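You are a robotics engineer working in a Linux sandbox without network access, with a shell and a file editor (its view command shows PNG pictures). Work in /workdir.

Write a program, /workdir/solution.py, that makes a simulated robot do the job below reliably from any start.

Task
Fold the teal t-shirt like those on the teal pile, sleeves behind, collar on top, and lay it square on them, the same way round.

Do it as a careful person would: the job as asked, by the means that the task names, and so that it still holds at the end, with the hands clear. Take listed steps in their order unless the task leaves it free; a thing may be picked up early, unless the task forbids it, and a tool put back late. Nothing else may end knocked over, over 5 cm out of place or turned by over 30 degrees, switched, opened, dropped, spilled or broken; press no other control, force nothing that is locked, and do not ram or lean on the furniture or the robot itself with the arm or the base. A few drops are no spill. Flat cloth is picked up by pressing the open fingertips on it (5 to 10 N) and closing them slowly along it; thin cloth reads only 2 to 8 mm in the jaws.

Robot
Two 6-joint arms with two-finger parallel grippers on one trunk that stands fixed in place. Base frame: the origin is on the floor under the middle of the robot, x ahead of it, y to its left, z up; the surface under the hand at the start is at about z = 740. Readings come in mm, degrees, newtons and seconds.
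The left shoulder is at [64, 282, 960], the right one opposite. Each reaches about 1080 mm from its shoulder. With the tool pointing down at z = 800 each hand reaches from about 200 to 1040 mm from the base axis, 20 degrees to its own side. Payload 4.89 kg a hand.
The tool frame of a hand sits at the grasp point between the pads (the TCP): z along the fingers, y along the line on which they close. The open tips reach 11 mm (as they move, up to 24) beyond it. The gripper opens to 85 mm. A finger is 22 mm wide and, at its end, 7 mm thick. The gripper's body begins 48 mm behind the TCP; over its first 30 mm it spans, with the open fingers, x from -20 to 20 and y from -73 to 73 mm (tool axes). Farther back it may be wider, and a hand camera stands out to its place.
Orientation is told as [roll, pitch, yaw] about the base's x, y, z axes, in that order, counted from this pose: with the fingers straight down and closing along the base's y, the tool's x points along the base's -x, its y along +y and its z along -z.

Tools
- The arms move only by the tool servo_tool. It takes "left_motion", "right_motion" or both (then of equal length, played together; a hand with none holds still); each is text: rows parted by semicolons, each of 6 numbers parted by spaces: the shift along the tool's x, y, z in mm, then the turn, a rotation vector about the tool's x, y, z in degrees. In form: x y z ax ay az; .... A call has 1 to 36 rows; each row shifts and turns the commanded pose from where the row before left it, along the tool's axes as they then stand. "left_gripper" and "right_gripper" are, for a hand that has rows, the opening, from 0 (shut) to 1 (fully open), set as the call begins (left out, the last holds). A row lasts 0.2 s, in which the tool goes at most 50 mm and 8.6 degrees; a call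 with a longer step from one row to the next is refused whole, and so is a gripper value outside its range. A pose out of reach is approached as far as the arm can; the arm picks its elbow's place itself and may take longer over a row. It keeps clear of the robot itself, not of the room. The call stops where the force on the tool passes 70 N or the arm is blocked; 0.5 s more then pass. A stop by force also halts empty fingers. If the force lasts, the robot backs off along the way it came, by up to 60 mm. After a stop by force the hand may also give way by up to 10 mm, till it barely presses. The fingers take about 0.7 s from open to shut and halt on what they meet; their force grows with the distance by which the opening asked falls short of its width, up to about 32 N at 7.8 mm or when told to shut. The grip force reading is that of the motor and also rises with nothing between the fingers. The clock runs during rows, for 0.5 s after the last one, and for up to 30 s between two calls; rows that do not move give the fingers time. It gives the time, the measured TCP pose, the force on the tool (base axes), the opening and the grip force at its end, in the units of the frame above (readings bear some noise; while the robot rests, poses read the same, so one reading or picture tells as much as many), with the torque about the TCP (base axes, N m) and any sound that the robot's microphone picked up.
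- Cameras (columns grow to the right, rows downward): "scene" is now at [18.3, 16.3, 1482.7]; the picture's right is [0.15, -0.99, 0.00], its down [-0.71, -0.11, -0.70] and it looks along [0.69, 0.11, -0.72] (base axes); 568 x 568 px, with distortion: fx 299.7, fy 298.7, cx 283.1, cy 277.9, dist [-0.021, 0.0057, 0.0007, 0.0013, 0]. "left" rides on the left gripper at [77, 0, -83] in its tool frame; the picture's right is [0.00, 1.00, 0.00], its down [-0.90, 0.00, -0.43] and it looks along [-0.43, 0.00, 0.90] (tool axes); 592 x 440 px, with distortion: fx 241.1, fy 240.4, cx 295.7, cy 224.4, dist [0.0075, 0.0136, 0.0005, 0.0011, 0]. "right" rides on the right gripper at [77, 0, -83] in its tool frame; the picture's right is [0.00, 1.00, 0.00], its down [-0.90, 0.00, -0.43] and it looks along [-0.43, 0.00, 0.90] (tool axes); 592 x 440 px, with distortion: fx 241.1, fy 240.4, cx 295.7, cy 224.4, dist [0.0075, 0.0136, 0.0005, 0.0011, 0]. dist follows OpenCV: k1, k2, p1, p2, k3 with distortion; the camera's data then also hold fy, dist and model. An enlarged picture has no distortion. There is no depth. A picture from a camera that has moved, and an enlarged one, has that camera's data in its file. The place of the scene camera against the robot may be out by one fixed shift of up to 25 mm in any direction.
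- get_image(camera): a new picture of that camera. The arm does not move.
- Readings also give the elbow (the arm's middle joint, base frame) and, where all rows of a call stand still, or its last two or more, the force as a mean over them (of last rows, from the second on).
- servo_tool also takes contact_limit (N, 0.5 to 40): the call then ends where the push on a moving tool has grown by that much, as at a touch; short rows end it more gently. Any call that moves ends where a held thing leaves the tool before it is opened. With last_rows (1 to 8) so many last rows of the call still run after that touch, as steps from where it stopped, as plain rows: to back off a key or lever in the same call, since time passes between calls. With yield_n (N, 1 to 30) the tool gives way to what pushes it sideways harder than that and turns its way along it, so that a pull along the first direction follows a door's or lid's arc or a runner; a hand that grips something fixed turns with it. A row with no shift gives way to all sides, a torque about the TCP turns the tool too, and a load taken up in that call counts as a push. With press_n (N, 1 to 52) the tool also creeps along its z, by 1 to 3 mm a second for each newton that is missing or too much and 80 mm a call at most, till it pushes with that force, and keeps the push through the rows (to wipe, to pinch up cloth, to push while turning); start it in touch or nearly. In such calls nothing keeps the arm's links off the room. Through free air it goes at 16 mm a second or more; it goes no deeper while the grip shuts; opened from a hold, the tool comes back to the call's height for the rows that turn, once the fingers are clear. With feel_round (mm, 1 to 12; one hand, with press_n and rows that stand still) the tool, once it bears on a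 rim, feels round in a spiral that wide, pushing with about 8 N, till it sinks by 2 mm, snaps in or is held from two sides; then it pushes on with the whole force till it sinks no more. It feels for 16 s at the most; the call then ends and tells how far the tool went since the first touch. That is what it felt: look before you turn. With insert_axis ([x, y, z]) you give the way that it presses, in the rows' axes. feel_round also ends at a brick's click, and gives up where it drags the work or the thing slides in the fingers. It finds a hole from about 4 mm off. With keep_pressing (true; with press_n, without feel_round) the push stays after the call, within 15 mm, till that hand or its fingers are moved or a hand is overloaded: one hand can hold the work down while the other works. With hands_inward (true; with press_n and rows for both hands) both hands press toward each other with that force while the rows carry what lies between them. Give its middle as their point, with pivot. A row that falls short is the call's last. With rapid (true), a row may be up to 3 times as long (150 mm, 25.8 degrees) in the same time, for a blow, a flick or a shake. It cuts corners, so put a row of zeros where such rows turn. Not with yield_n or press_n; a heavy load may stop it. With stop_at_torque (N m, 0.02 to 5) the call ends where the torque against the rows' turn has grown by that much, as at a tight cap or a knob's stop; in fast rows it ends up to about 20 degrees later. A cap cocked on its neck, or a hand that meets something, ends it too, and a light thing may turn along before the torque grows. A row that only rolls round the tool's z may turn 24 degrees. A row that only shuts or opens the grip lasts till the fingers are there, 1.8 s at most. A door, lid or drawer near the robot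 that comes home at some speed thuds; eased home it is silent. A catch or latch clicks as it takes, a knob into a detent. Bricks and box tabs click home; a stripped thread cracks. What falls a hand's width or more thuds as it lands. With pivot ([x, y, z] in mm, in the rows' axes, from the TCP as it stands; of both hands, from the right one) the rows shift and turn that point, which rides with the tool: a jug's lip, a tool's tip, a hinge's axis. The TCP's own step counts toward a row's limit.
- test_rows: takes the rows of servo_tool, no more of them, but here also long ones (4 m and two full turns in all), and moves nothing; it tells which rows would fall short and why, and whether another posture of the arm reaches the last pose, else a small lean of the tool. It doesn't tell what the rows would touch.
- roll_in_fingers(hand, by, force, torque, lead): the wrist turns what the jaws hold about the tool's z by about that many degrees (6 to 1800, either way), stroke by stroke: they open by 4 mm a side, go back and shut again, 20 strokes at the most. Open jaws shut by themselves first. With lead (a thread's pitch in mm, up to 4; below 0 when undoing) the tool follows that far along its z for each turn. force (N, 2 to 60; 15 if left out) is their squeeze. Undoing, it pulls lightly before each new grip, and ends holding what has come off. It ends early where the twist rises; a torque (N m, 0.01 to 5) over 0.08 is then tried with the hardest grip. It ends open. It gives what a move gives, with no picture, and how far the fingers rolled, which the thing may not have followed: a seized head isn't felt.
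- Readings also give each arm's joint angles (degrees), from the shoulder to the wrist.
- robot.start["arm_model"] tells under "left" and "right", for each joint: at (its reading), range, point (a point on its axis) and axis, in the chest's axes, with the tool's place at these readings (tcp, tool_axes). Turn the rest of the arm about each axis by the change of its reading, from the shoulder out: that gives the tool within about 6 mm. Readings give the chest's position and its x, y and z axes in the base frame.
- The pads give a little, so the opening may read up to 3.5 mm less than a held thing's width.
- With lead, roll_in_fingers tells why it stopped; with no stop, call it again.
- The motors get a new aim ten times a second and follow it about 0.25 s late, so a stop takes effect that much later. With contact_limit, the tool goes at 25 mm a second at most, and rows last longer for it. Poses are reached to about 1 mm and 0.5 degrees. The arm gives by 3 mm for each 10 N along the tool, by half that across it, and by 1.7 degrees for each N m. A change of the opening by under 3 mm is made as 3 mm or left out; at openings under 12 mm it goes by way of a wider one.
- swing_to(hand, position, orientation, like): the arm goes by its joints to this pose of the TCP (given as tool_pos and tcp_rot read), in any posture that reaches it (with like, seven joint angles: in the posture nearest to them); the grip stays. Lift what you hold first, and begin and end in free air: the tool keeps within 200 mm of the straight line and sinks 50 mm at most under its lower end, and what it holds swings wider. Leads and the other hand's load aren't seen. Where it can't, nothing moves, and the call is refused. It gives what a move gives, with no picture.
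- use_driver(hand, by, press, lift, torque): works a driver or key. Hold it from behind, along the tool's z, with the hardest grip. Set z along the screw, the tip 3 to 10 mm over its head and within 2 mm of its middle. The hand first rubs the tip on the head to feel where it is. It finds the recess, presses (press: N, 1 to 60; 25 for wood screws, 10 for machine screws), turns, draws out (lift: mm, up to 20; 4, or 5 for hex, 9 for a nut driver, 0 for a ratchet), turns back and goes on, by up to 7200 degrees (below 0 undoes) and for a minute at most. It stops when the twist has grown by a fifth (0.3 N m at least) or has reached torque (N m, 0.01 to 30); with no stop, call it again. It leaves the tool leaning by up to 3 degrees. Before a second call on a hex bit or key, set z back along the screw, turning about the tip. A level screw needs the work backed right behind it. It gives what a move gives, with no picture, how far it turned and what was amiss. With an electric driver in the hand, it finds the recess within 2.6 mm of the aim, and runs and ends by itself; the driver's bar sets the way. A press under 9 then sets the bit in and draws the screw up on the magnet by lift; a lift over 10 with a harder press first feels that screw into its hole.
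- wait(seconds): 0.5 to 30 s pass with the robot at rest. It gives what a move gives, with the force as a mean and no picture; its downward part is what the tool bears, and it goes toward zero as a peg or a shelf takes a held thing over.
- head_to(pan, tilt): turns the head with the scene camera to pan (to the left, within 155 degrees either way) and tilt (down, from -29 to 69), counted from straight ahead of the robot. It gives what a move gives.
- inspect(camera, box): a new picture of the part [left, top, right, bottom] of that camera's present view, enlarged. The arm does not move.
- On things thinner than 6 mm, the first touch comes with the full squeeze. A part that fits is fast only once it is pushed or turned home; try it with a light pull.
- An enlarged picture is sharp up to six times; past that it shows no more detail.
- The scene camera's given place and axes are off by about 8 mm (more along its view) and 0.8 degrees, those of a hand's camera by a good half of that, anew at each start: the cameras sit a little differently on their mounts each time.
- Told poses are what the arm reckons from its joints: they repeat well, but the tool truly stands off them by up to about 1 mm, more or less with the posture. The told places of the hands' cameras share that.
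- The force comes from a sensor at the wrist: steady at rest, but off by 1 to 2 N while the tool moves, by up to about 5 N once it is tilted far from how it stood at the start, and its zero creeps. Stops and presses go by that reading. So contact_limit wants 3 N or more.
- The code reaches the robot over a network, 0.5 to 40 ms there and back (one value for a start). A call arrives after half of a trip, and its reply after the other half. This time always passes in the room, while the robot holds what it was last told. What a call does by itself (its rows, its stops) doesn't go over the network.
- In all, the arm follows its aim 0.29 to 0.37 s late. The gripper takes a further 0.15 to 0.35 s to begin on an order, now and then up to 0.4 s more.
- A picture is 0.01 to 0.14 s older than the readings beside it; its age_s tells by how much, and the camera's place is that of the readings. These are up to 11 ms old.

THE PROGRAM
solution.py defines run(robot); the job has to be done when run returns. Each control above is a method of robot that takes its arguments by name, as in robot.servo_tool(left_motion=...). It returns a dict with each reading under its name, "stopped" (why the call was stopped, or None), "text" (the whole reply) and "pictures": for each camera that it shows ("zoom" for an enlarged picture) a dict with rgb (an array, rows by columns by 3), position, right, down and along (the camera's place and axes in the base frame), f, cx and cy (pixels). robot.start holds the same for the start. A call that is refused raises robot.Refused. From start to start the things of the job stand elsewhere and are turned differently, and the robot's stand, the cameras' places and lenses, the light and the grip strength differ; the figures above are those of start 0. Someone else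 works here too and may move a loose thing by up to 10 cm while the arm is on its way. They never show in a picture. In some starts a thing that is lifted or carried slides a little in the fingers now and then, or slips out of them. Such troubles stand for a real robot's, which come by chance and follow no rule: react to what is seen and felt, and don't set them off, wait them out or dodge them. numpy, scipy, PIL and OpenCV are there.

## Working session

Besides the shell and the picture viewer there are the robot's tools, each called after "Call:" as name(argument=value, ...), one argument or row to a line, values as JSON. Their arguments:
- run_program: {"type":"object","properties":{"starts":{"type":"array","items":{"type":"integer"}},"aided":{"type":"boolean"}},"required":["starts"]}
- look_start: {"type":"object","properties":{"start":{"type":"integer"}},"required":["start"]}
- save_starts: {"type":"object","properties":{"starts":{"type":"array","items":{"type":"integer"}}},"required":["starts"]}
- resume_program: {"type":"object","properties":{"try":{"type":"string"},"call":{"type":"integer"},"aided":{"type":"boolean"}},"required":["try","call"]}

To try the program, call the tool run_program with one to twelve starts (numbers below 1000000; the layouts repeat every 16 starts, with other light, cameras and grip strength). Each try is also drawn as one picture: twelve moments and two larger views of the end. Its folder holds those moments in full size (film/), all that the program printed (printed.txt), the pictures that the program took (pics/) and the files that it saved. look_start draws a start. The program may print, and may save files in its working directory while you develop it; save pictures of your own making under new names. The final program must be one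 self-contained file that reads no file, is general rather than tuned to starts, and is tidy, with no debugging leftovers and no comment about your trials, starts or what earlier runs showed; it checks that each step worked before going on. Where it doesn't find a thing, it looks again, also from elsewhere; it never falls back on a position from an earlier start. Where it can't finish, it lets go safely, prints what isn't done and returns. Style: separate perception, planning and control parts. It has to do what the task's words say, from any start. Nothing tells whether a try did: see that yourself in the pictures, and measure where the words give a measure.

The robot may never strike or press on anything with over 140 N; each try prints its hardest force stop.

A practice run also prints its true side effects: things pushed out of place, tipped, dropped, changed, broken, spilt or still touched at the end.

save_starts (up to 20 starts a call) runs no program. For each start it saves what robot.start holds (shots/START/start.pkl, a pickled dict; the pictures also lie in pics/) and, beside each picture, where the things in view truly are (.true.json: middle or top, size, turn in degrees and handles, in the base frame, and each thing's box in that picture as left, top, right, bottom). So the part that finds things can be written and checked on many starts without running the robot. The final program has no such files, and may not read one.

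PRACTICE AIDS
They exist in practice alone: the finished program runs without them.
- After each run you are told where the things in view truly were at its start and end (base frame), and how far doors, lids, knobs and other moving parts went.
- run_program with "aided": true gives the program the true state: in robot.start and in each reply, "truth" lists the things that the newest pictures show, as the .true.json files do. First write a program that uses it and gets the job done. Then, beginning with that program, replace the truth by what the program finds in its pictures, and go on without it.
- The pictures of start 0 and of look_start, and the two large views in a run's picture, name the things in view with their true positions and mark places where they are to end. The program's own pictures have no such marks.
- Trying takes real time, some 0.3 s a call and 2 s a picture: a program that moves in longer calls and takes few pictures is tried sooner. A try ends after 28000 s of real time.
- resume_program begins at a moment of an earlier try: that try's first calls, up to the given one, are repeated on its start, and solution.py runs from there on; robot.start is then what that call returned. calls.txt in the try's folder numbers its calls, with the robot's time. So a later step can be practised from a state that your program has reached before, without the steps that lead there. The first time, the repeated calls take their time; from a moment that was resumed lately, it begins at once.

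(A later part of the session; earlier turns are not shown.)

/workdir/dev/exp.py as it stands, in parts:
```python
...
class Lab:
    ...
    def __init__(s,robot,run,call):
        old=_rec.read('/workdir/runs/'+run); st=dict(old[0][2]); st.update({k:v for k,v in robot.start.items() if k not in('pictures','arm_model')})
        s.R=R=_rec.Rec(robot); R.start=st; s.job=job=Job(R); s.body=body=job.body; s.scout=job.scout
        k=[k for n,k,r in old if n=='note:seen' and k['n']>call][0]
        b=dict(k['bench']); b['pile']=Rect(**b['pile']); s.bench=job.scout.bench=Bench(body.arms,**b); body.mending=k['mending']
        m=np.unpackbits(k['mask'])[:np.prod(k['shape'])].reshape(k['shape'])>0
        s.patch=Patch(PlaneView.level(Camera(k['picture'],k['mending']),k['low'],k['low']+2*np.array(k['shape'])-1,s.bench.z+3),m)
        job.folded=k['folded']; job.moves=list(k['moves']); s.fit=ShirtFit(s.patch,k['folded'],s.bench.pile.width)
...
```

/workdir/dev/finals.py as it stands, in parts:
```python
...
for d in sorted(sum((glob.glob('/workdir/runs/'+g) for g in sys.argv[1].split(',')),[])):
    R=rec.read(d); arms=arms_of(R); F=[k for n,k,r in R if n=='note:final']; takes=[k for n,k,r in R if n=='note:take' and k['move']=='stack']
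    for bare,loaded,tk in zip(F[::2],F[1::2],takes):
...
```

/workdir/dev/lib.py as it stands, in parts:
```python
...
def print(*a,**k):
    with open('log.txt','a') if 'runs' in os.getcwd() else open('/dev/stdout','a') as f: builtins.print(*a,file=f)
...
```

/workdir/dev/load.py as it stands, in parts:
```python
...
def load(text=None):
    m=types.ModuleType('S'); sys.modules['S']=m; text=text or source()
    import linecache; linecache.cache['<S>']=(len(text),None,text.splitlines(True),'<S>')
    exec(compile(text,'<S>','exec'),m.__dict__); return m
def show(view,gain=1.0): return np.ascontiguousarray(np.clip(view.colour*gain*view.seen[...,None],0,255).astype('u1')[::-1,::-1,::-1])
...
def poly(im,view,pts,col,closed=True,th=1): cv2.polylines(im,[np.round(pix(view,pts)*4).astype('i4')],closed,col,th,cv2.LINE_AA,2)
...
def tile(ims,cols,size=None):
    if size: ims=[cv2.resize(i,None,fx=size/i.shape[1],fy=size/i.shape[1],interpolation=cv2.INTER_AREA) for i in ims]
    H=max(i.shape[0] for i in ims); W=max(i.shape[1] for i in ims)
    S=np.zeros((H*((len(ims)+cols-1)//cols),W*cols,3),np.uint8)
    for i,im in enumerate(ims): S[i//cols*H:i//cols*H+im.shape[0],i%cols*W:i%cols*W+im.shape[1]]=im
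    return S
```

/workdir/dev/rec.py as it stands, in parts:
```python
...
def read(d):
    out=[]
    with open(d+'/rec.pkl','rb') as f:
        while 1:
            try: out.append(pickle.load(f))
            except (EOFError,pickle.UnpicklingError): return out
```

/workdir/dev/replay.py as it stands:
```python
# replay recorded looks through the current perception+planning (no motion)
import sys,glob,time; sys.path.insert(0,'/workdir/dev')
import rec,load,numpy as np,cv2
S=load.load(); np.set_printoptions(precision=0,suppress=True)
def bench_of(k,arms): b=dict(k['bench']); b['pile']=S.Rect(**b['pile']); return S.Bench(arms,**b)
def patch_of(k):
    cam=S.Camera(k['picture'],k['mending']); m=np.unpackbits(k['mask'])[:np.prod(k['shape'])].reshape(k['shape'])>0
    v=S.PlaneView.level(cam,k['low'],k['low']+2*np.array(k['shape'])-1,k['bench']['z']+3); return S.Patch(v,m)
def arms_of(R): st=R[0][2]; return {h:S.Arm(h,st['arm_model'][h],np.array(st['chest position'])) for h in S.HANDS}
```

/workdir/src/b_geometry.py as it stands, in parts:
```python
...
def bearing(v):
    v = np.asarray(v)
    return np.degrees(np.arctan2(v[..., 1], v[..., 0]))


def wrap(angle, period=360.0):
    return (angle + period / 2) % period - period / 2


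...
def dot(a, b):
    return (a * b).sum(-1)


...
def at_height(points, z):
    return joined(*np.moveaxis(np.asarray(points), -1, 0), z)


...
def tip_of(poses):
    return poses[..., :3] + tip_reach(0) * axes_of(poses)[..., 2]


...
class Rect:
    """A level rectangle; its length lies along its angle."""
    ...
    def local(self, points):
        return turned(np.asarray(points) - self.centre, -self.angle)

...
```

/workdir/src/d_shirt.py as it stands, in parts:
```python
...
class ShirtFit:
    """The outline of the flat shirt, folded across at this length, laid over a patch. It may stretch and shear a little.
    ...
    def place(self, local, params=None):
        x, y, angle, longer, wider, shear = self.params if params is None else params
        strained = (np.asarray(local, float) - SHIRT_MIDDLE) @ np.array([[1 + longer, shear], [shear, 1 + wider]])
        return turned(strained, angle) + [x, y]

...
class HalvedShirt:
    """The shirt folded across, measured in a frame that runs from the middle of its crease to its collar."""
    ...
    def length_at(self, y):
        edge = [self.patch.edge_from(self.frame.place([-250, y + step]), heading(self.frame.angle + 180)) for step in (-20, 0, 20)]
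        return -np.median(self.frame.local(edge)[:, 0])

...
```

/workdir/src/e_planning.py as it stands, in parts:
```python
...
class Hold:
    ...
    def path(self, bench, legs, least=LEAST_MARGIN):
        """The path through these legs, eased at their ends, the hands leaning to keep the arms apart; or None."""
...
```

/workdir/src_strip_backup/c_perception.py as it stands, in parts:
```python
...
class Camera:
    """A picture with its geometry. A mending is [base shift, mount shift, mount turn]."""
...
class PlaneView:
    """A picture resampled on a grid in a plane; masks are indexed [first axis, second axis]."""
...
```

View /tmp/o.png

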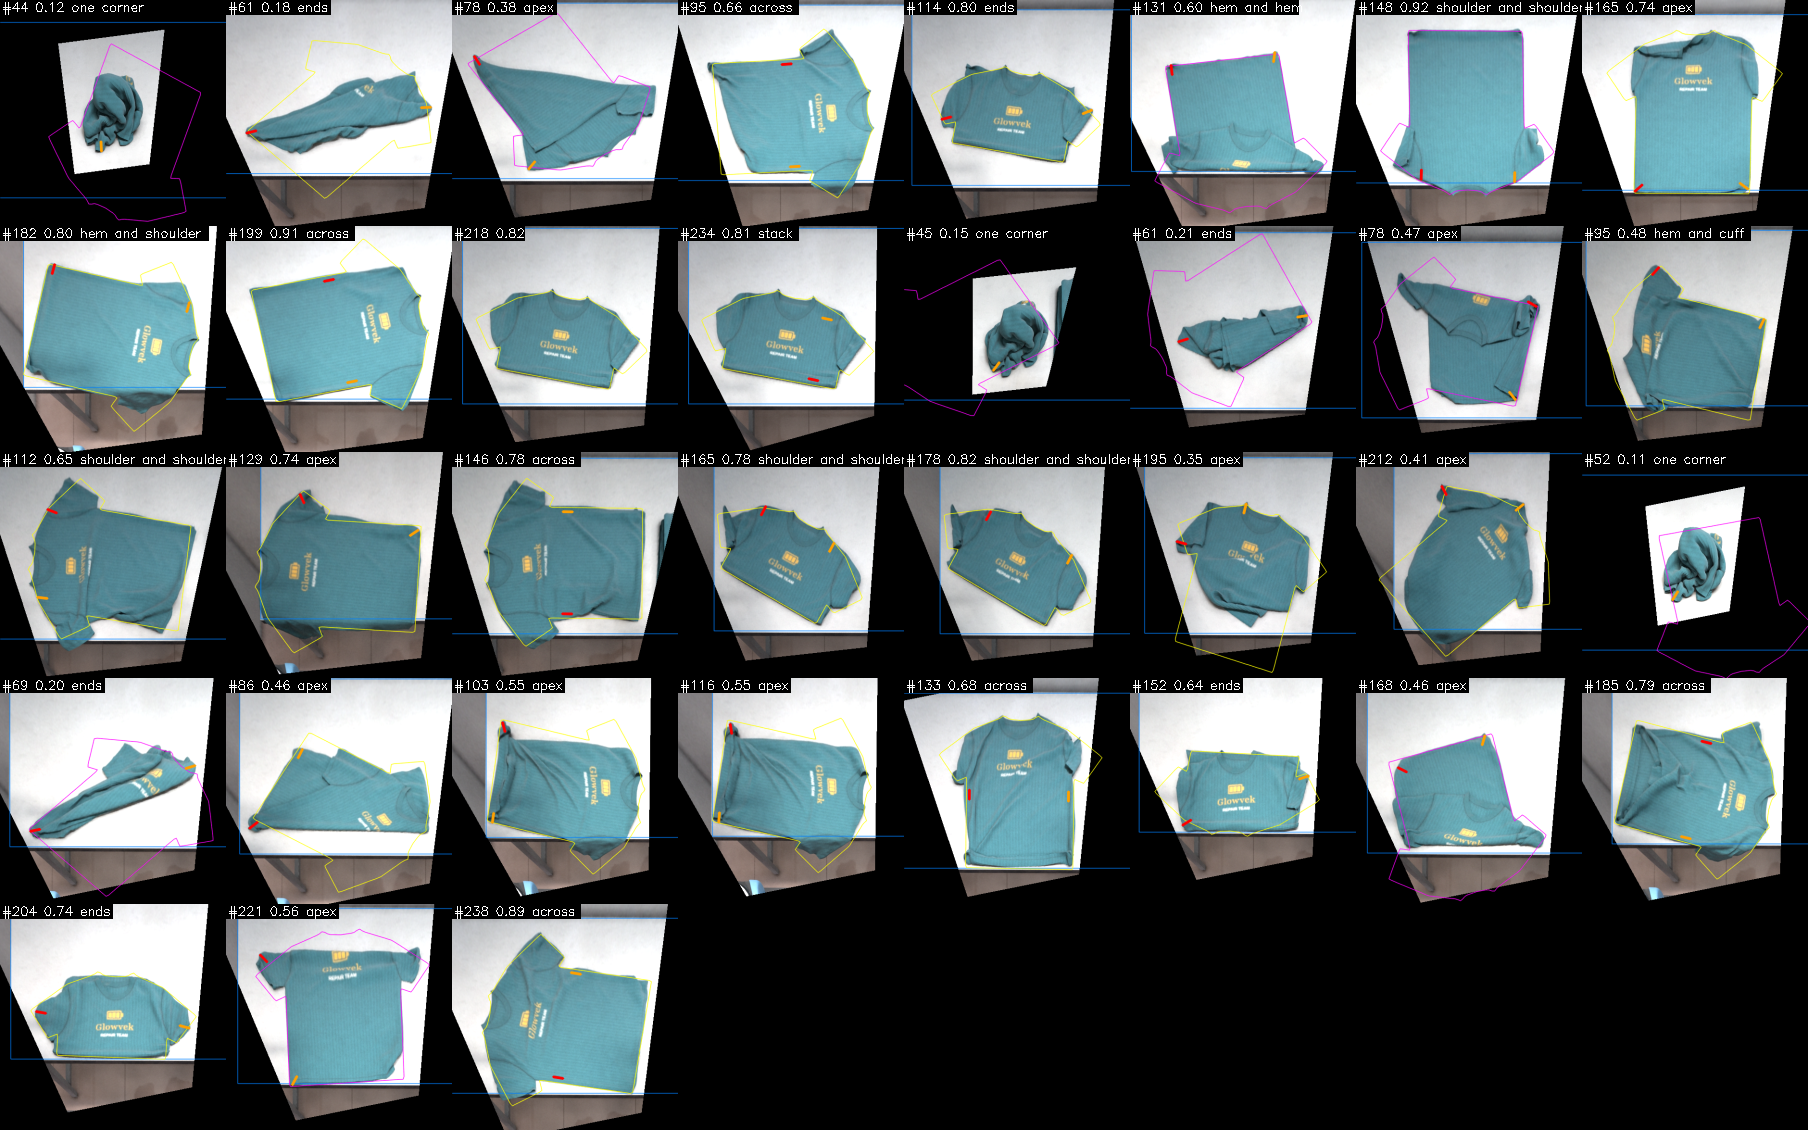

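```bash
cd /workdir; python3 dev/view.py 018_start54,018_start55,018_start57,018_start58 seen 1: 226
```

```text
39
```

View /tmp/o.png

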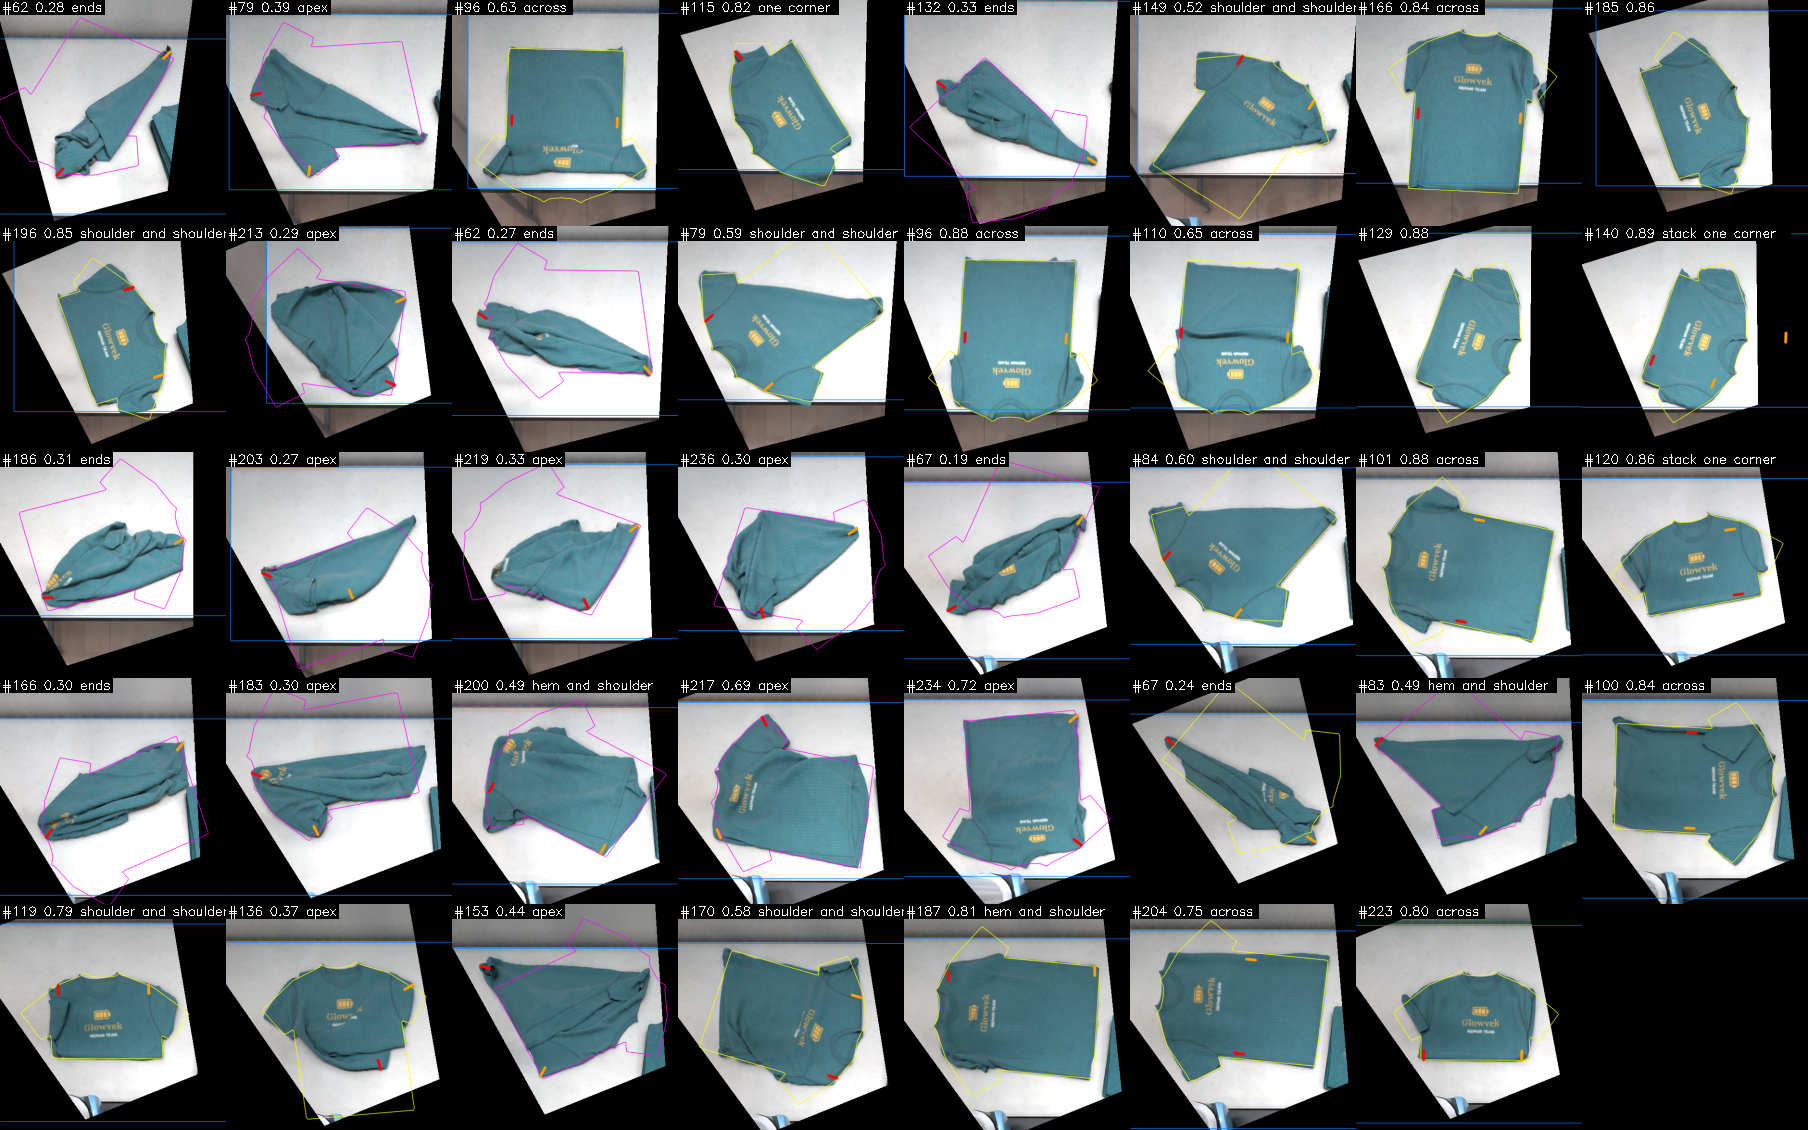

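```bash
cd /workdir; python3 - <<'E'
import sys; sys.path.insert(0,'/workdir/dev')
from replay import *
ims=[]
for d in sorted(glob.glob('/workdir/runs/018_*')):
    R=rec.read(d); F=[k for n,k,r in R if n=='note:final']
    for k in F[1::2]:
        t=[t for t in k['truth'] if t['name']=='teal t-shirt'][0]; print(d[-2:],t['top_z'],[c[2] for c in t['corners']],[c[2] for c in t['own_corners']],t['centre'][2],t['lies_open'])
E
grep -A14 'MOVE stack' runs/018_start48/log.txt | cut -c1-230; grep -A11 'MOVE across' runs/018_start48/log.txt | cut -c1-230; ls runs/018_start48/film runs/018_start48/pics | tail -32 | paste -sd' '
```

```text
48 833.0 [801.0, 795.0, 787.0, 816.0] [781.0, 781.0, 787.0, 780.0] 791.0 0.3
49 821.0 [799.0, 794.0, 801.0, 798.0] [781.0, 792.0, 799.0, 780.0] 791.0 0.3
53 826.0 [800.0, 780.0, 799.0, 809.0] [781.0, 781.0, 789.0, 780.0] 792.0 0.28
55 831.0 [796.0, 790.0, 792.0, 802.0] [783.0, 784.0, 800.0, 780.0] 792.0 0.29
56 821.0 [795.0, 796.0, 785.0, 805.0] [781.0, 780.0, 789.0, 780.0] 790.0 0.28
57 817.0 [805.0, 805.0, 790.0, 802.0] [783.0, 784.0, 794.0, 780.0] 790.0 0.31
59 828.0 [807.0, 803.0, 791.0, 813.0] [781.0, 781.0, 796.0, 780.0] 792.0 0.28
59 827.0 [805.0, 805.0, 783.0, 806.0] [785.0, 781.0, 793.0, 780.0] 793.0 0.31
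MOVE stack
#132 servo 2/1847 t=199.0  |L[332,56,866][0,0,-11] F[-0.4,-0.6,-0.4] w59.9 g0 |R[593,6,864][0,0,-11] F[-0.3,0.6,0.4] w59.9 g0
#133 servo 12/1859 t=200.7  |L[333,57,765][0,0,-11] F[0.4,-0.6,1.9] w59.9 g1 |R[592,7,765][0,0,-11] F[-0.4,0.4,1.3] w59.9 g0
#134 servo 30/1889 t=202.1 press_n |L[333,56,764][0,0,-11] F[0.1,0.4,5.0] w60.3 g1 |R[593,8,763][0,0,-11] F[-0.9,-0.3,4.6] w60.3 g1
#135 servo 66/1955 t=204.9  |L[334,56,769][0,0,-11] F[-0.2,0.4,15.6] w6.7 g19 |R[594,9,768][1,0,-11] F[-0.6,0.7,13.8] w5.9 g22
#136 servo 30/1985 t=206.2  |L[333,57,786][0,0,-11] F[0.2,-0.5,-0.2] w6.3 g17 |R[593,8,785][0,0,-11] F[-0.6,0.9,0.1] w5.9 g22
#137 servo 27/2012 t=207.5 contact_limit |L[325,58,787][0,0,-11] F[1.8,-1.3,0.6] w6.3 g18 |R[601,6,785][0,0,-11] F[-2.9,1.5,0.1] w5.9 g22 STOP stopped in row 2 (right hand): the force on the tool changed by as much as was asked; t
#138 get_i 2/2014 t=
#139 inspe 2/2016 t=
#140 servo 160/2176 t=216.3  |L[380,-340,976][-12,2,2] F[1.3,-0.1,0.2] w5.2 g31 |R[657,-331,980][0,0,2] F[-2.0,1.1,-0.4] w5.9 g21
#141 servo 62/2238 t=218.8  |L[398,-507,816][-26,2,2] F[-4.7,1.6,6.9] w4.8 g31 |R[654,-505,820][0,0,2] F[0.3,0.7,1.4] w5.9 g22
#142 get_i 3/2241 t=
#143 inspe 2/2243 t=
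#144 servo 64/2307 t=221.2  |L[397,-507,817][-26,2,2] F[-0.7,-0.5,2.9] w30.3 g0 |R[654,-505,819][0,0,3] F[0.1,0.5,0.6] w30.0 g0
#145 servo 25/2332 t=224.8  |L[496,351,1176][0,-1,0] F[0.1,-0.2,0.4] w30.0 g0 |R[501,-350,1180][0,0,0] F[-0.4,0.3,-0.1] w30.0 g0
MOVE across
#97 servo 3/1510 t=157.3  |L[653,294,865][0,0,85] F[-0.2,0.0,0.1] w40.3 g0 |R[624,-131,865][0,0,86] F[-1.2,-0.5,0.9] w40.0 g0
#98 servo 9/1519 t=158.9  |L[654,293,766][0,0,85] F[0.7,-0.9,0.4] w40.3 g0 |R[624,-132,766][0,0,85] F[-0.2,-0.1,2.1] w40.0 g0
#99 servo 20/1539 t=160.4 press_n |L[654,293,765][0,0,85] F[-0.6,-0.6,6.6] w40.3 g1 |R[624,-132,765][0,0,85] F[-0.5,-0.3,5.7] w40.3 g0
#100 servo 31/1570 t=162.0  |L[654,293,766][0,0,85] F[-1.3,-0.8,9.9] w4.1 g31 |R[624,-131,766][-1,0,85] F[-1.5,0.2,9.9] w3.3 g32
#101 servo 27/1597 t=163.3  |L[653,293,786][0,0,85] F[0.1,-0.2,-0.6] w4.1 g32 |R[623,-131,787][0,0,85] F[0.1,0.2,-0.1] w3.3 g32
#102 servo 41/1638 t=165.2 contact_limit |L[654,315,786][0,0,85] F[-0.3,-3.6,-0.1] w4.1 g31 |R[622,-153,787][-1,0,86] F[-0.4,3.2,0.3] w3.3 g32 STOP stopped in row 2 (left hand): the force on the tool changed by as much as was aske
#103 get_i 2/1640 t=
#104 inspe 2/1642 t=
#105 servo 118/1760 t=171.1  |L[386,411,775][0,0,80] F[0.1,-0.2,2.2] w4.1 g32 |R[312,-10,775][0,1,79] F[-0.5,-0.2,0.9] w3.3 g32
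#106 get_i 2/1762 t=
#107 inspe 2/1764 t=
139_scene.json 139_scene.png 140_zoom.json 140_zoom.png 141_scene.json 141_scene.png 142_zoom.json 142_zoom.png 144_scene.json 144_scene.png 145_zoom.json 145_zoom.png 148_right.json 148_right.png 149_zoom.json 149_zoom.png 158_scene.json 158_scene.png 159_zoom.json 159_zoom.png 163_scene.json 163_scene.png 164_zoom.json 164_zoom.png 169_right.json 169_right.png 170_zoom.json 170_zoom.png 177_scene.json 177_scene.png 178_zoom.json 178_zoom.png
```

```bash
cd /workdir; python3 - <<'E'
import sys; sys.path.insert(0,'/workdir/dev')
from replay import *
ims=[]
for no in (48,49,53,55,56,57,59):
    R=rec.read('/workdir/runs/018_start%d'%no)
    for n,k,r in R:
        if n=='note:snap' and k['what']=='down stack': ims.append(np.clip(k['picture']['rgb'][...,::-1]*1.4,0,255).astype('u1'))
    if no in (48,53,56):
        z=[r for n,k,r in R if n=='inspect'][-1]; ims.append(np.clip(z['pictures']['zoom']['rgb'][...,::-1]*1.5,0,255).astype('u1'))
cv2.imwrite('/tmp/o.png',load.tile(ims,4,460))
E
```

```text
(no output)
```

View /tmp/o.png

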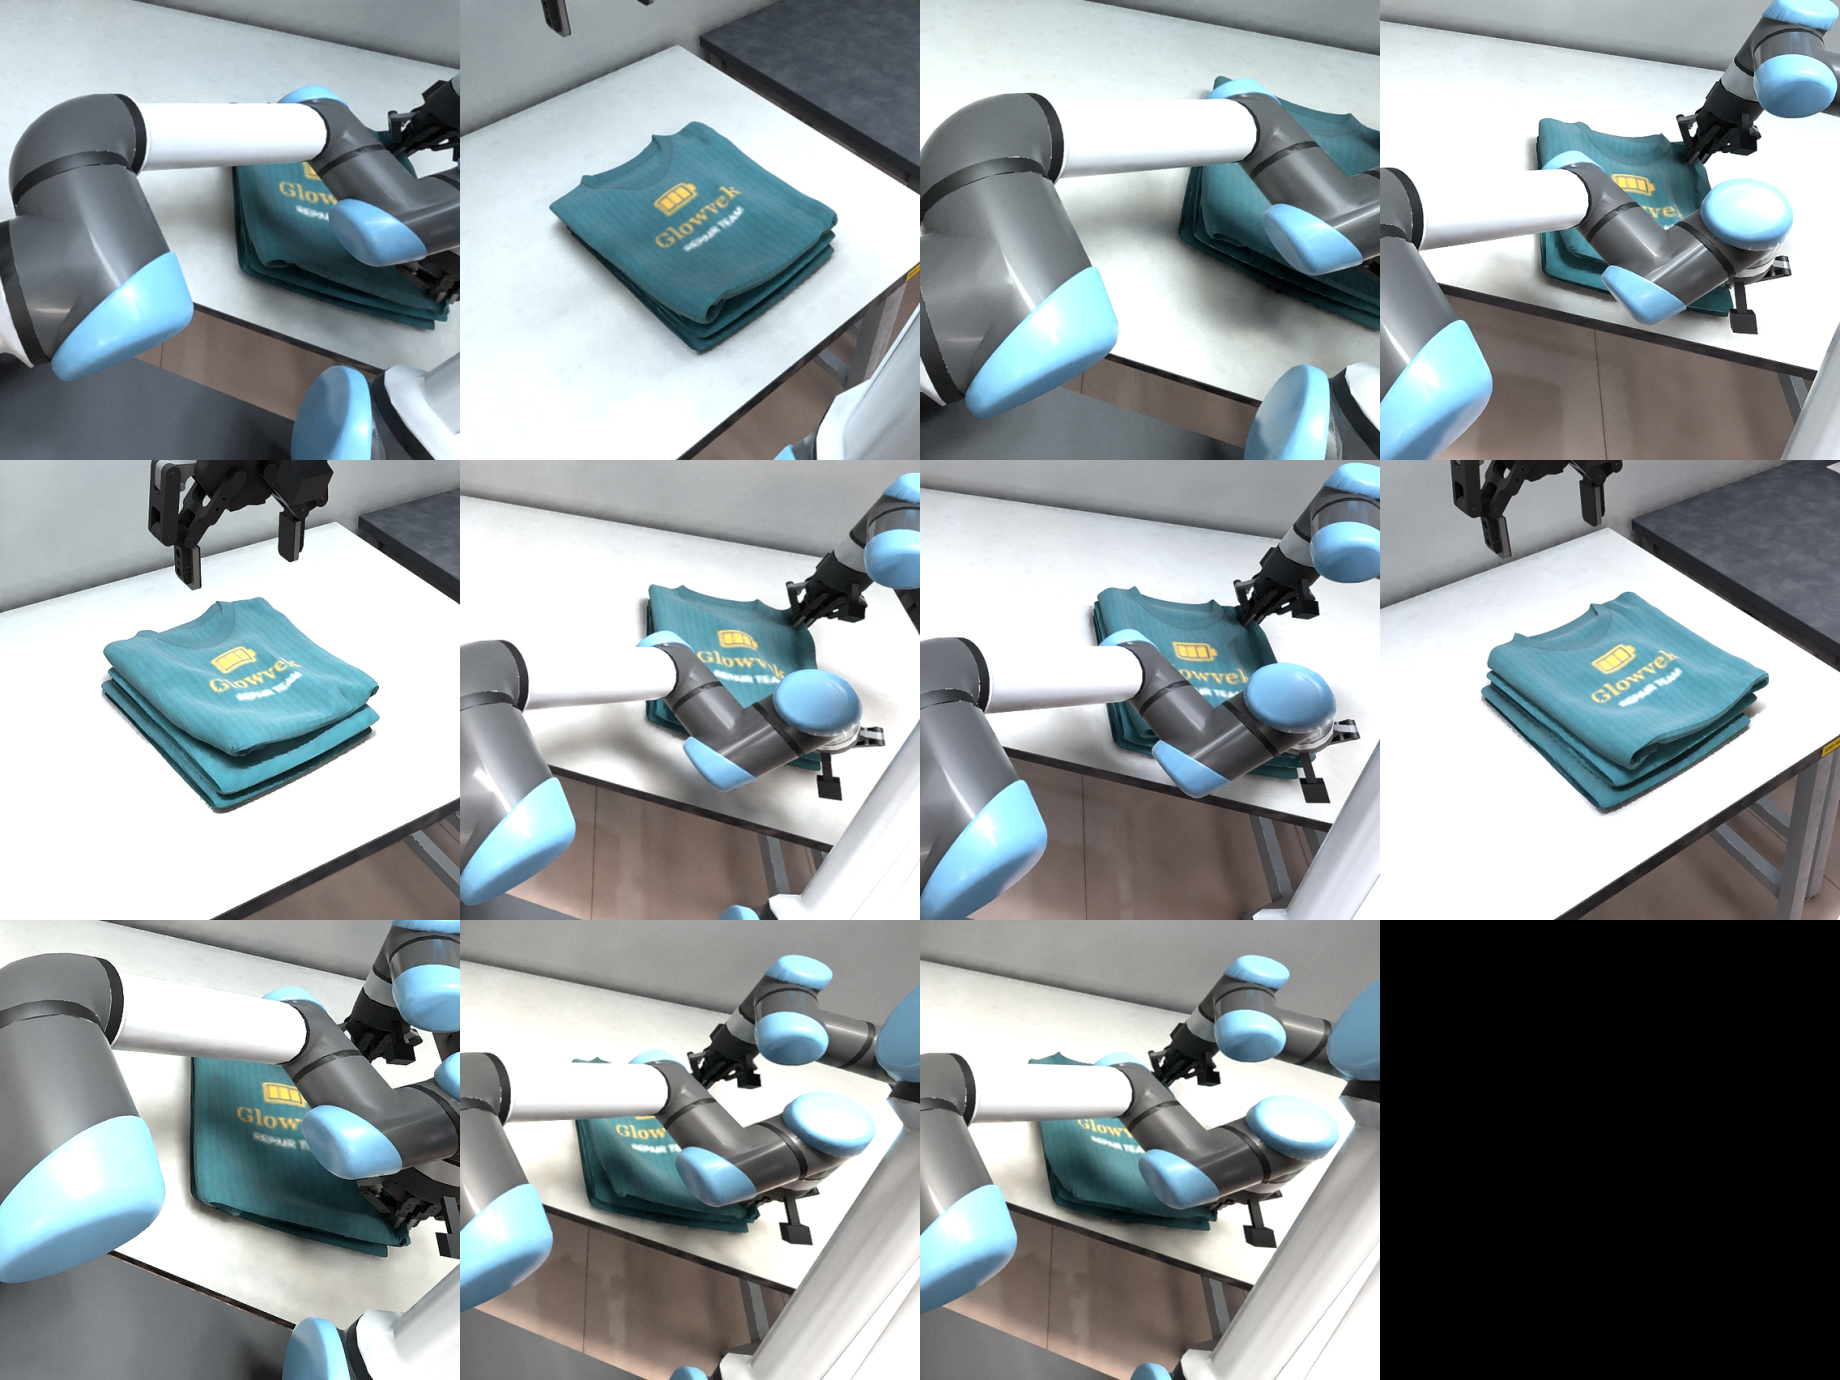

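```bash
cd /workdir; cat > /tmp/h.py <<'E'
import sys; sys.path.insert(0,'/workdir/dev')
from replay import *
ims=[]
def rect(k,fit,size=430):
    cam=S.Camera(k['picture'],k['mending']); fr=S.Rect(fit.place([-330 if not k['halved'] else -200,0]),fit.angle,0,0)
    v=S.PlaneView(cam,(-420,-420),(420,420),lambda g:S.at_height(fr.place(g),k['bench']['z']+3)); im=load.show(v,1.45)
    load.poly(im,v,fr.local(fit.place(fit.points)),(0,255,255)); return im,v,fr
for d in sorted(sum((glob.glob('/workdir/runs/'+g) for g in sys.argv[1].split(',')),[])):
    R=rec.read(d); last=None; pend=False
    for n,k,r in R:
        if n=='note:seen':
            last=k
            if pend and k['halved']:
                fit=S.ShirtFit(patch_of(k),k['bench']['pile']['length']+14); im,v,fr=rect(k,fit); h=S.HalvedShirt(fit)
                cv2.putText(im,'%.0f %.0f'%(h.length_at(140),h.length_at(-140)),(3,16),0,.6,(0,0,255),2); ims+=[pend[0],im]
            pend=False
        elif n=='note:take' and k['move']=='across':
            fit=S.ShirtFit(patch_of(last)); im,v,fr=rect(last,fit)
            for p in k['poses'].values(): load.dot(im,v,fr.local(S.tip_of(p)[:2]),(0,0,255))
            cv2.putText(im,'%s #%d %.2f %s'%(d[-2:],last['n'],fit.share,np.round(fit.params[3:]*100)),(3,16),0,.6,(0,0,255),2); pend=[im]
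cv2.imwrite('/tmp/o.png',load.tile(ims,6,310))
E
python3 /tmp/h.py '018_*'
```

```text
(no output)
```

View /tmp/o.png

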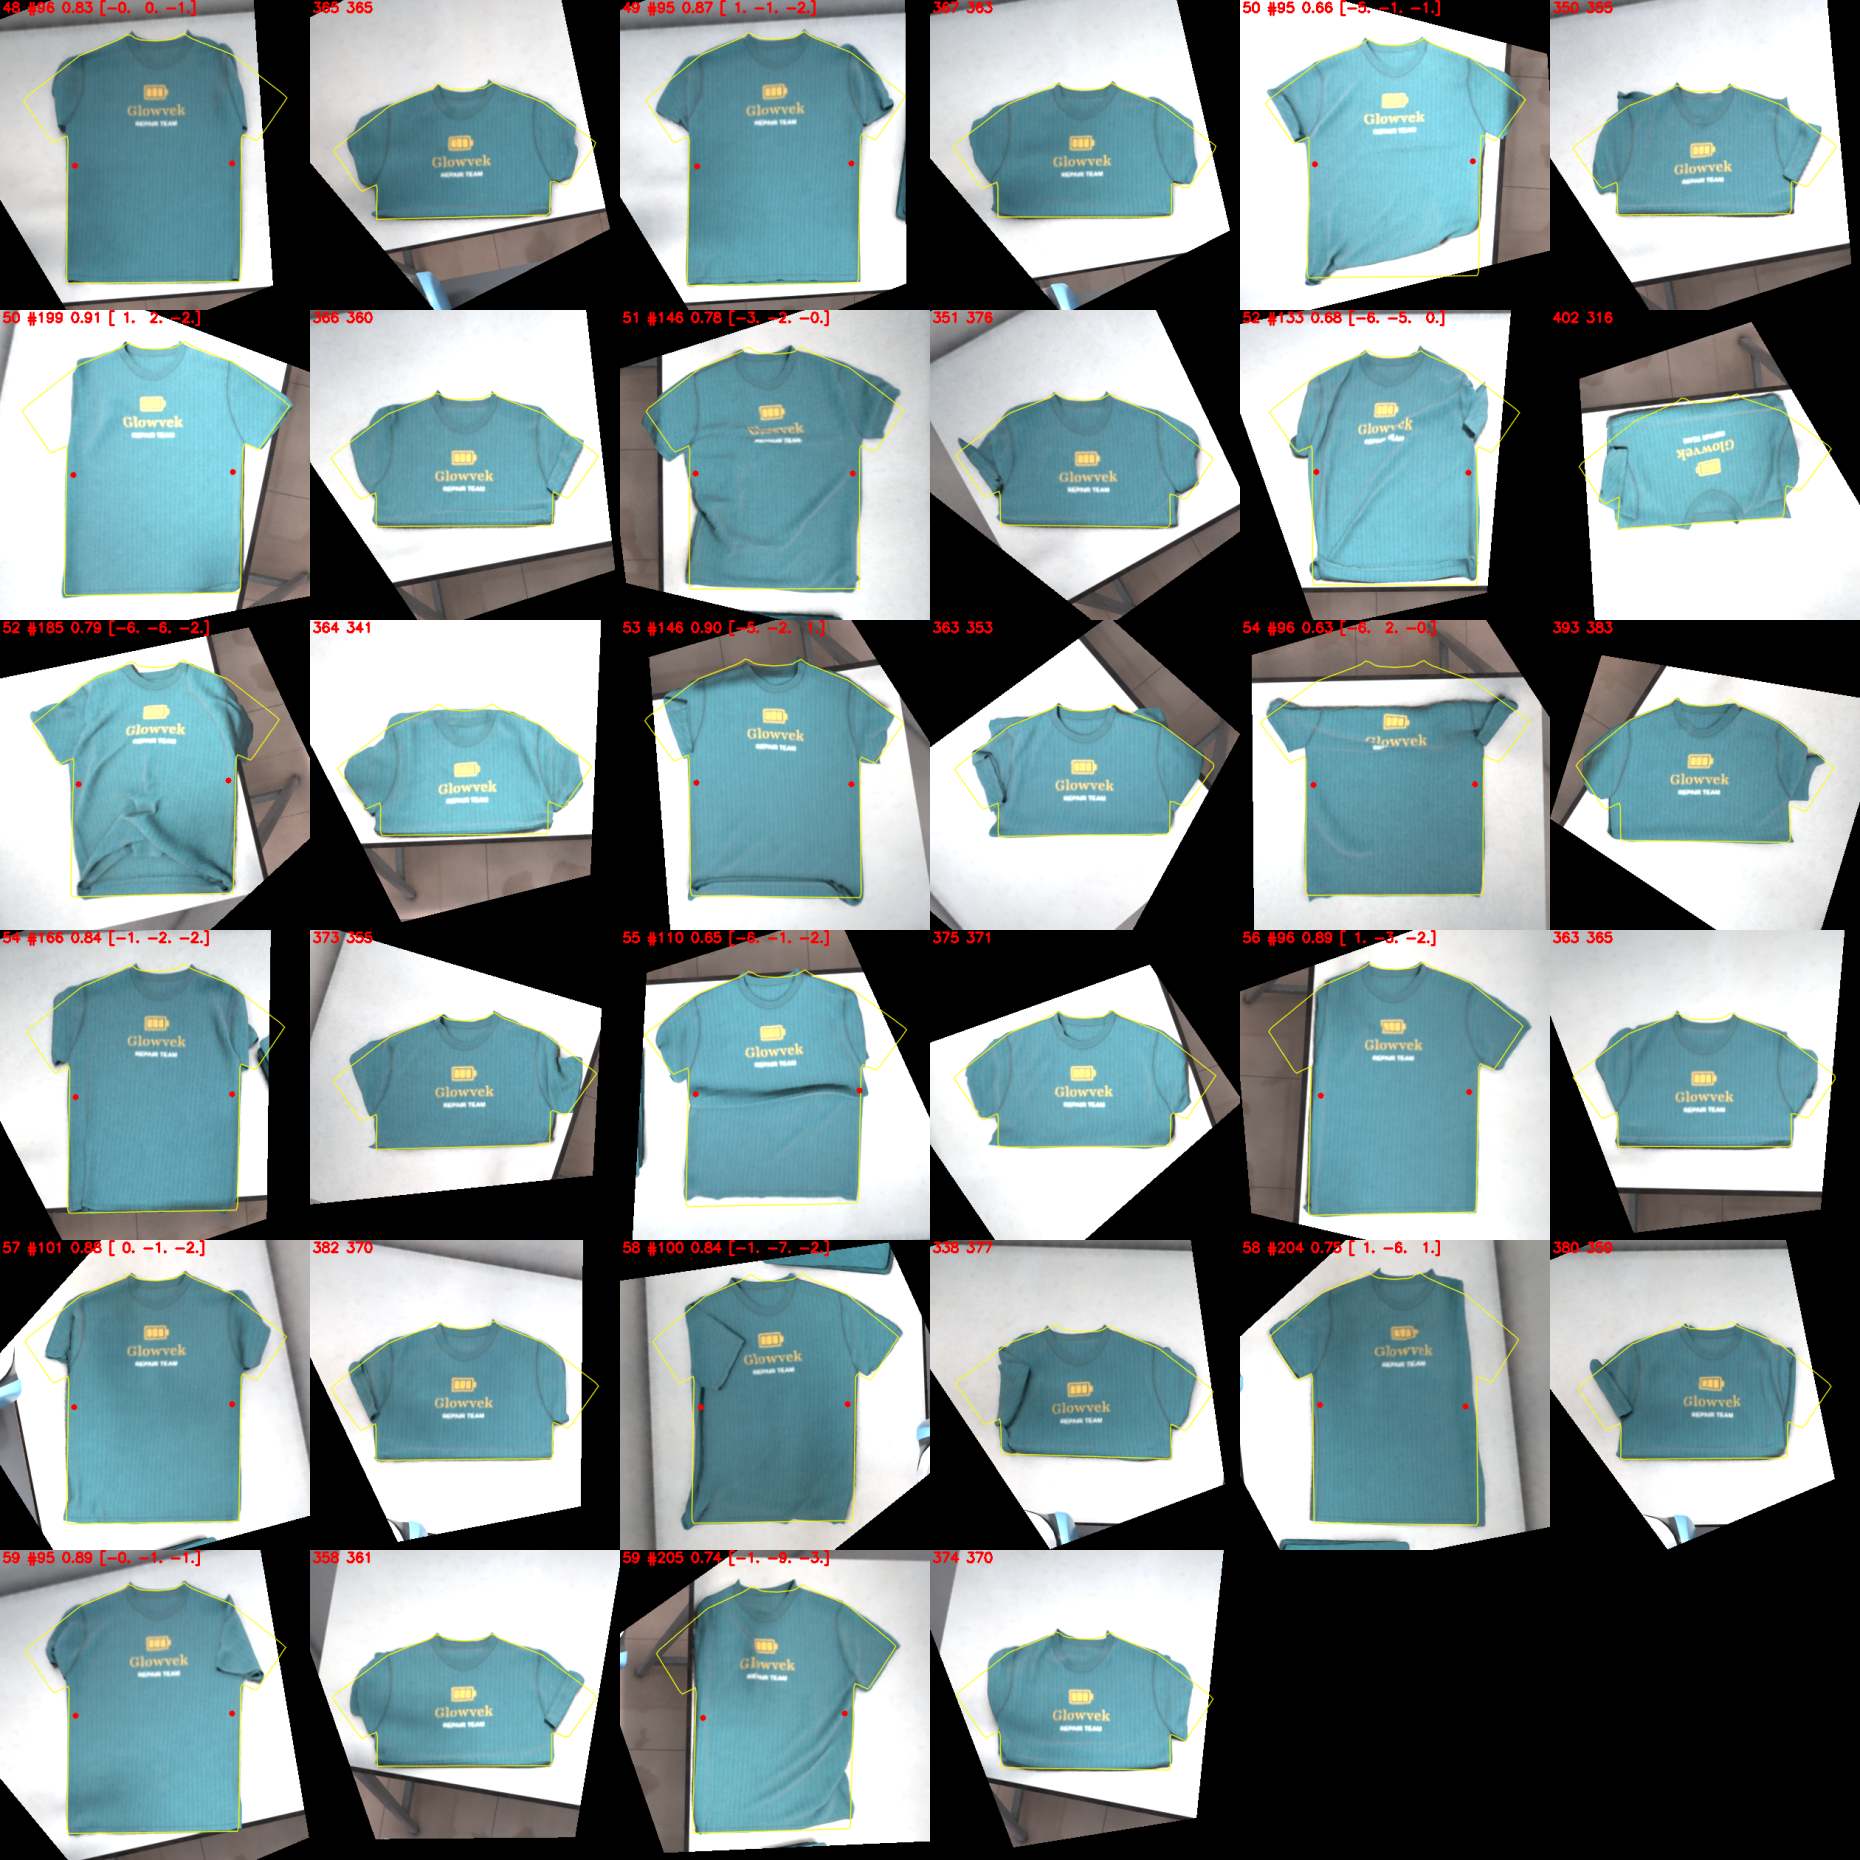

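```bash
cd /workdir; cat > /tmp/c.py <<'E'
import sys; sys.path.insert(0,'/workdir/dev')
from replay import *
for d in sorted(glob.glob('/workdir/runs/'+sys.argv[1])):
    R=rec.read(d); arms=arms_of(R); F=[k for n,k,r in R if n=='note:final']
    for bare,k in zip(F[::2],F[1::2]):
        b=bench_of(k,arms); slabs=[t for t in (k['truth']+bare['truth']) if t['name'].startswith('folded') and t['centre'][2]>760]
        if slabs: t=slabs[0]; T=S.Rect(np.array(t['centre'][:2],float),S.wrap(t['yaw']+90,180),372,286)
        else: T=b.pile
        t=[t for t in k['truth'] if t['name']=='teal t-shirt'][0]; c=T.local(np.array(t['corners'])[:,:2]); c=c[np.argsort(S.bearing(c))]
        print(d[-2:],'T' if slabs else 'e',*c,'own',*T.local(np.array(t['own_corners'])[:,:2]),'neck',T.local(t['neck'][:2]))
E
python3 /tmp/c.py '018_*'; for n in 53 55 51 52; do grep -B5 TROUBLE runs/018_start$n/log.txt | cut -c1-200; done; grep -h WAYS runs/018_start5[6789]/log.txt | cut -c1-200
```

```text
48 T [-168. -138.] [ 151. -150.] [158. 153.] [-174.  130.] own [119.  50.] [112. -56.] [40. 16.] [ 43. -16.] neck [169.  -6.]
49 T [-173. -136.] [ 156. -144.] [161. 139.] [-182.  122.] own [110.  35.] [111. -74.] [ 42. -13.] [41.  9.] neck [169.  -6.]
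53 e [-152. -141.] [ 169. -143.] [152. 145.] [-158.  108.] own [149.  29.] [169. -76.] [44. 41.] [ 45. -13.] neck [166. -11.]
55 e [-168. -140.] [ 163. -149.] [154. 145.] [-176.  115.] own [105.  28.] [123. -58.] [72. 13.] [ 30. -17.] neck [172.  -0.]
56 T [-176. -148.] [ 132. -155.] [146. 135.] [-177.  119.] own [130.  22.] [122. -66.] [43. 31.] [ 40. -26.] neck [161. -13.]
57 T [-177. -138.] [ 139. -143.] [159. 141.] [-191.  145.] own [90. 31.] [ 94. -95.] [39. 17.] [ 33. -14.] neck [167.  -8.]
59 T [-177. -140.] [ 149. -141.] [160. 133.] [-181.  107.] own [117.  17.] [115. -55.] [43. 12.] [ 35. -21.] neck [166.  -4.]
59 T [-172. -135.] [ 136. -144.] [164. 148.] [-189.  111.] own [75. -4.] [ 96. -38.] [46. 11.] [ 47. -27.] neck [176.   9.]
#84 servo 81/1261 t=126.8  |L[667,225,1464][-30,-16,59] F[-0.9,-0.7,-0.9] w4.4 g27 |R[671,-133,1463][29,-23,-41] F[-0.4,-2.0,-1.6] w3.6 g5
#85 servo 44/1305 t=129.8 contact_limit |L[666,274,1464][-29,-16,59] F[-0.5,-0.6,-1.5] w4.4 g26 |R[672,-182,1463][29,-24,-41] F[-0.3,-1.8,-0.6] w2.0 g0 STOP stopped in row 4 (left hand): the force on 
#86 get_i 4/1309 t=
FIT share 0.31 up 0 area 140 [409.01, 283.34, 339.07, -0.06, -0.09, 0.06]
#87 servo 129/1438 t=137.3  |L[913,-135,774][-26,-37,2] F[-1.7,0.5,0.3] w4.4 g26 |R[552,-356,775][0,0,-96] F[0.0,-0.7,-0.4] w0.0 g22
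TROUBLE the cloth slipped out of the fingers
#98 servo 9/1393 t=154.8  |L[696,205,766][0,0,-92] F[0.0,0.7,0.6] w40.1 g0 |R[689,-215,766][0,0,88] F[0.4,-0.2,1.2] w40.1 g0
#99 servo 22/1414 t=156.3 press_n |L[696,205,765][0,0,-92] F[-0.9,1.1,6.8] w40.5 g1 |R[689,-215,765][0,0,88] F[-0.7,-0.4,5.9] w40.5 g2
#100 servo 96/1511 t=162.0  |L[697,205,767][1,0,-92] F[-0.4,1.0,11.5] w7.1 g8 |R[690,-215,766][0,0,88] F[-0.8,-0.2,10.4] w4.4 g5
#101 servo 22/1533 t=163.3  |L[696,205,786][0,0,-92] F[-0.1,0.4,-0.9] w5.4 g4 |R[689,-215,786][0,0,88] F[0.6,0.5,-0.5] w4.1 g4
#102 servo 49/1582 t=165.6 contact_limit |L[696,238,786][0,0,-92] F[-0.1,0.4,-0.7] w5.1 g4 |R[688,-246,786][0,0,88] F[0.0,0.0,0.0] w0.0 g2 STOP stopped in row 2 (left hand): the force on the tool chan
TROUBLE the cloth slipped out of the fingers
MOVE shoulder and shoulder
#167 servo 3/2956 t=285.4  |L[892,270,866][0,0,62] F[0.3,-0.3,0.6] w40.4 g0 |R[742,-15,865][0,0,62] F[-0.3,0.6,0.4] w39.6 g0
#168 servo 13/2969 t=287.1  |L[892,270,768][0,0,62] F[-0.5,-0.7,4.3] w40.8 g1 |R[741,-13,767][0,0,62] F[-0.7,0.7,3.4] w40.0 g0
#169 servo 25/2994 t=288.7 press_n |L[892,270,768][0,0,62] F[-0.7,-0.8,6.1] w40.8 g1 |R[740,-13,766][0,0,62] F[-0.8,0.7,6.3] w40.4 g1
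#170 servo 31/3025 t=290.2  |L[893,270,769][0,0,62] F[-0.6,0.5,9.8] w0.0 g17 |R[741,-13,768][0,0,62] F[-0.8,1.4,9.1] w3.2 g28
TROUBLE the fingers caught no cloth
MOVE apex
#105 servo 2/1284 t=156.5  |L[849,453,864][0,0,-75] F[-0.7,1.2,-1.0] w40.4 g0 |R[470,485,866][0,32,-98] F[0.7,-0.5,1.9] w40.4 g0
#106 servo 23/1306 t=158.8  |L[850,451,768][0,0,-76] F[0.0,0.5,6.1] w40.8 g1 |R[470,486,768][0,32,-98] F[0.8,-1.5,4.1] w40.8 g0
#107 servo 19/1325 t=160.3 press_n |L[850,451,768][0,0,-76] F[-0.4,0.8,7.1] w40.8 g2 |R[470,486,767][0,32,-98] F[0.3,-2.0,5.9] w40.8 g1
#108 servo 88/1413 t=166.0  |L[849,451,768][0,0,-76] F[-2.7,-0.3,8.9] w0.0 g19 |R[471,487,769][0,33,-98] F[1.6,-0.1,8.1] w6.0 g8
TROUBLE the fingers caught no cloth
WAYS [(1, 'r', 7027, [-68, 209]), (-1, 'r', 7048, [-58, 181]), (-1, 'l', 11186, [-22, 429]), (1, 'l', 11261, [-20, 399])]
WAYS [(1, 'r', 7026, [-68, 209]), (-1, 'r', 7050, [-58, 181]), (-1, 'l', 11209, [-22, 429]), (1, 'l', 11290, [-20, 399])]
WAYS [(-1, 'r', 3194, [0, 0]), (1, 'r', 3719, [-22, 33]), (-1, 'l', 7013, [-15, 219]), (1, 'l', 7136, [-13, 190])]
WAYS [(1, 'r', 1731, [0, 0]), (-1, 'r', 1964, [0, 0]), (-1, 'l', 2363, [0, 0]), (1, 'l', 2498, [0, 0])]
WAYS [(1, 'r', 1724, [0, 0]), (-1, 'r', 1965, [0, 0]), (-1, 'l', 2365, [0, 0]), (1, 'l', 2500, [0, 0])]
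WAYS [(1, 'r', 1731, [0, 0]), (-1, 'r', 1965, [0, 0]), (-1, 'l', 2362, [0, 0]), (1, 'l', 2508, [0, 0])]
WAYS [(1, 'l', 1415, [0, 0]), (-1, 'l', 1597, [0, 0]), (-1, 'r', 1809, [0, 0]), (1, 'r', 3379, [78, 104])]
WAYS [(1, 'l', 1416, [0, 0]), (-1, 'l', 1596, [0, 0]), (-1, 'r', 1816, [0, 0]), (1, 'r', 3370, [78, 104])]
WAYS [(1, 'l', 1418, [0, 0]), (-1, 'l', 1597, [0, 0]), (-1, 'r', 1804, [0, 0]), (1, 'r', 3377, [78, 104])]
WAYS [(1, 'l', 1407, [0, 0]), (-1, 'l', 1592, [0, 0]), (-1, 'r', 1834, [0, 0]), (1, 'r', 3353, [60, 80])]
WAYS [(1, 'l', 1411, [0, 0]), (-1, 'l', 1590, [0, 0]), (-1, 'r', 1833, [0, 0]), (1, 'r', 3367, [78, 104])]
WAYS [(1, 'r', 6843, [-39, 217]), (-1, 'r', 6994, [-44, 246]), (-1, 'l', 8967, [-49, 276]), (1, 'l', 10229, [-49, 276])]
WAYS [(1, 'r', 6840, [-39, 217]), (-1, 'r', 6994, [-44, 246]), (-1, 'l', 8973, [-49, 276]), (1, 'l', 10228, [-49, 276])]
WAYS [(1, 'r', 6840, [-39, 217]), (-1, 'r', 6994, [-44, 246]), (-1, 'l', 8974, [-49, 276]), (1, 'l', 10253, [-49, 276])]
WAYS [(1, 'r', 2026, [0, 0]), (-1, 'r', 2058, [0, 0]), (-1, 'l', 4751, [7, 100]), (1, 'l', 4774, [5, 70])]
WAYS [(1, 'r', 2030, [0, 0]), (-1, 'r', 2061, [0, 0]), (-1, 'l', 4759, [7, 100]), (1, 'l', 4808, [5, 70])]
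WAYS [(1, 'r', 2028, [0, 0]), (-1, 'r', 2057, [0, 0]), (-1, 'l', 4757, [7, 100]), (1, 'l', 4797, [5, 70])]
```

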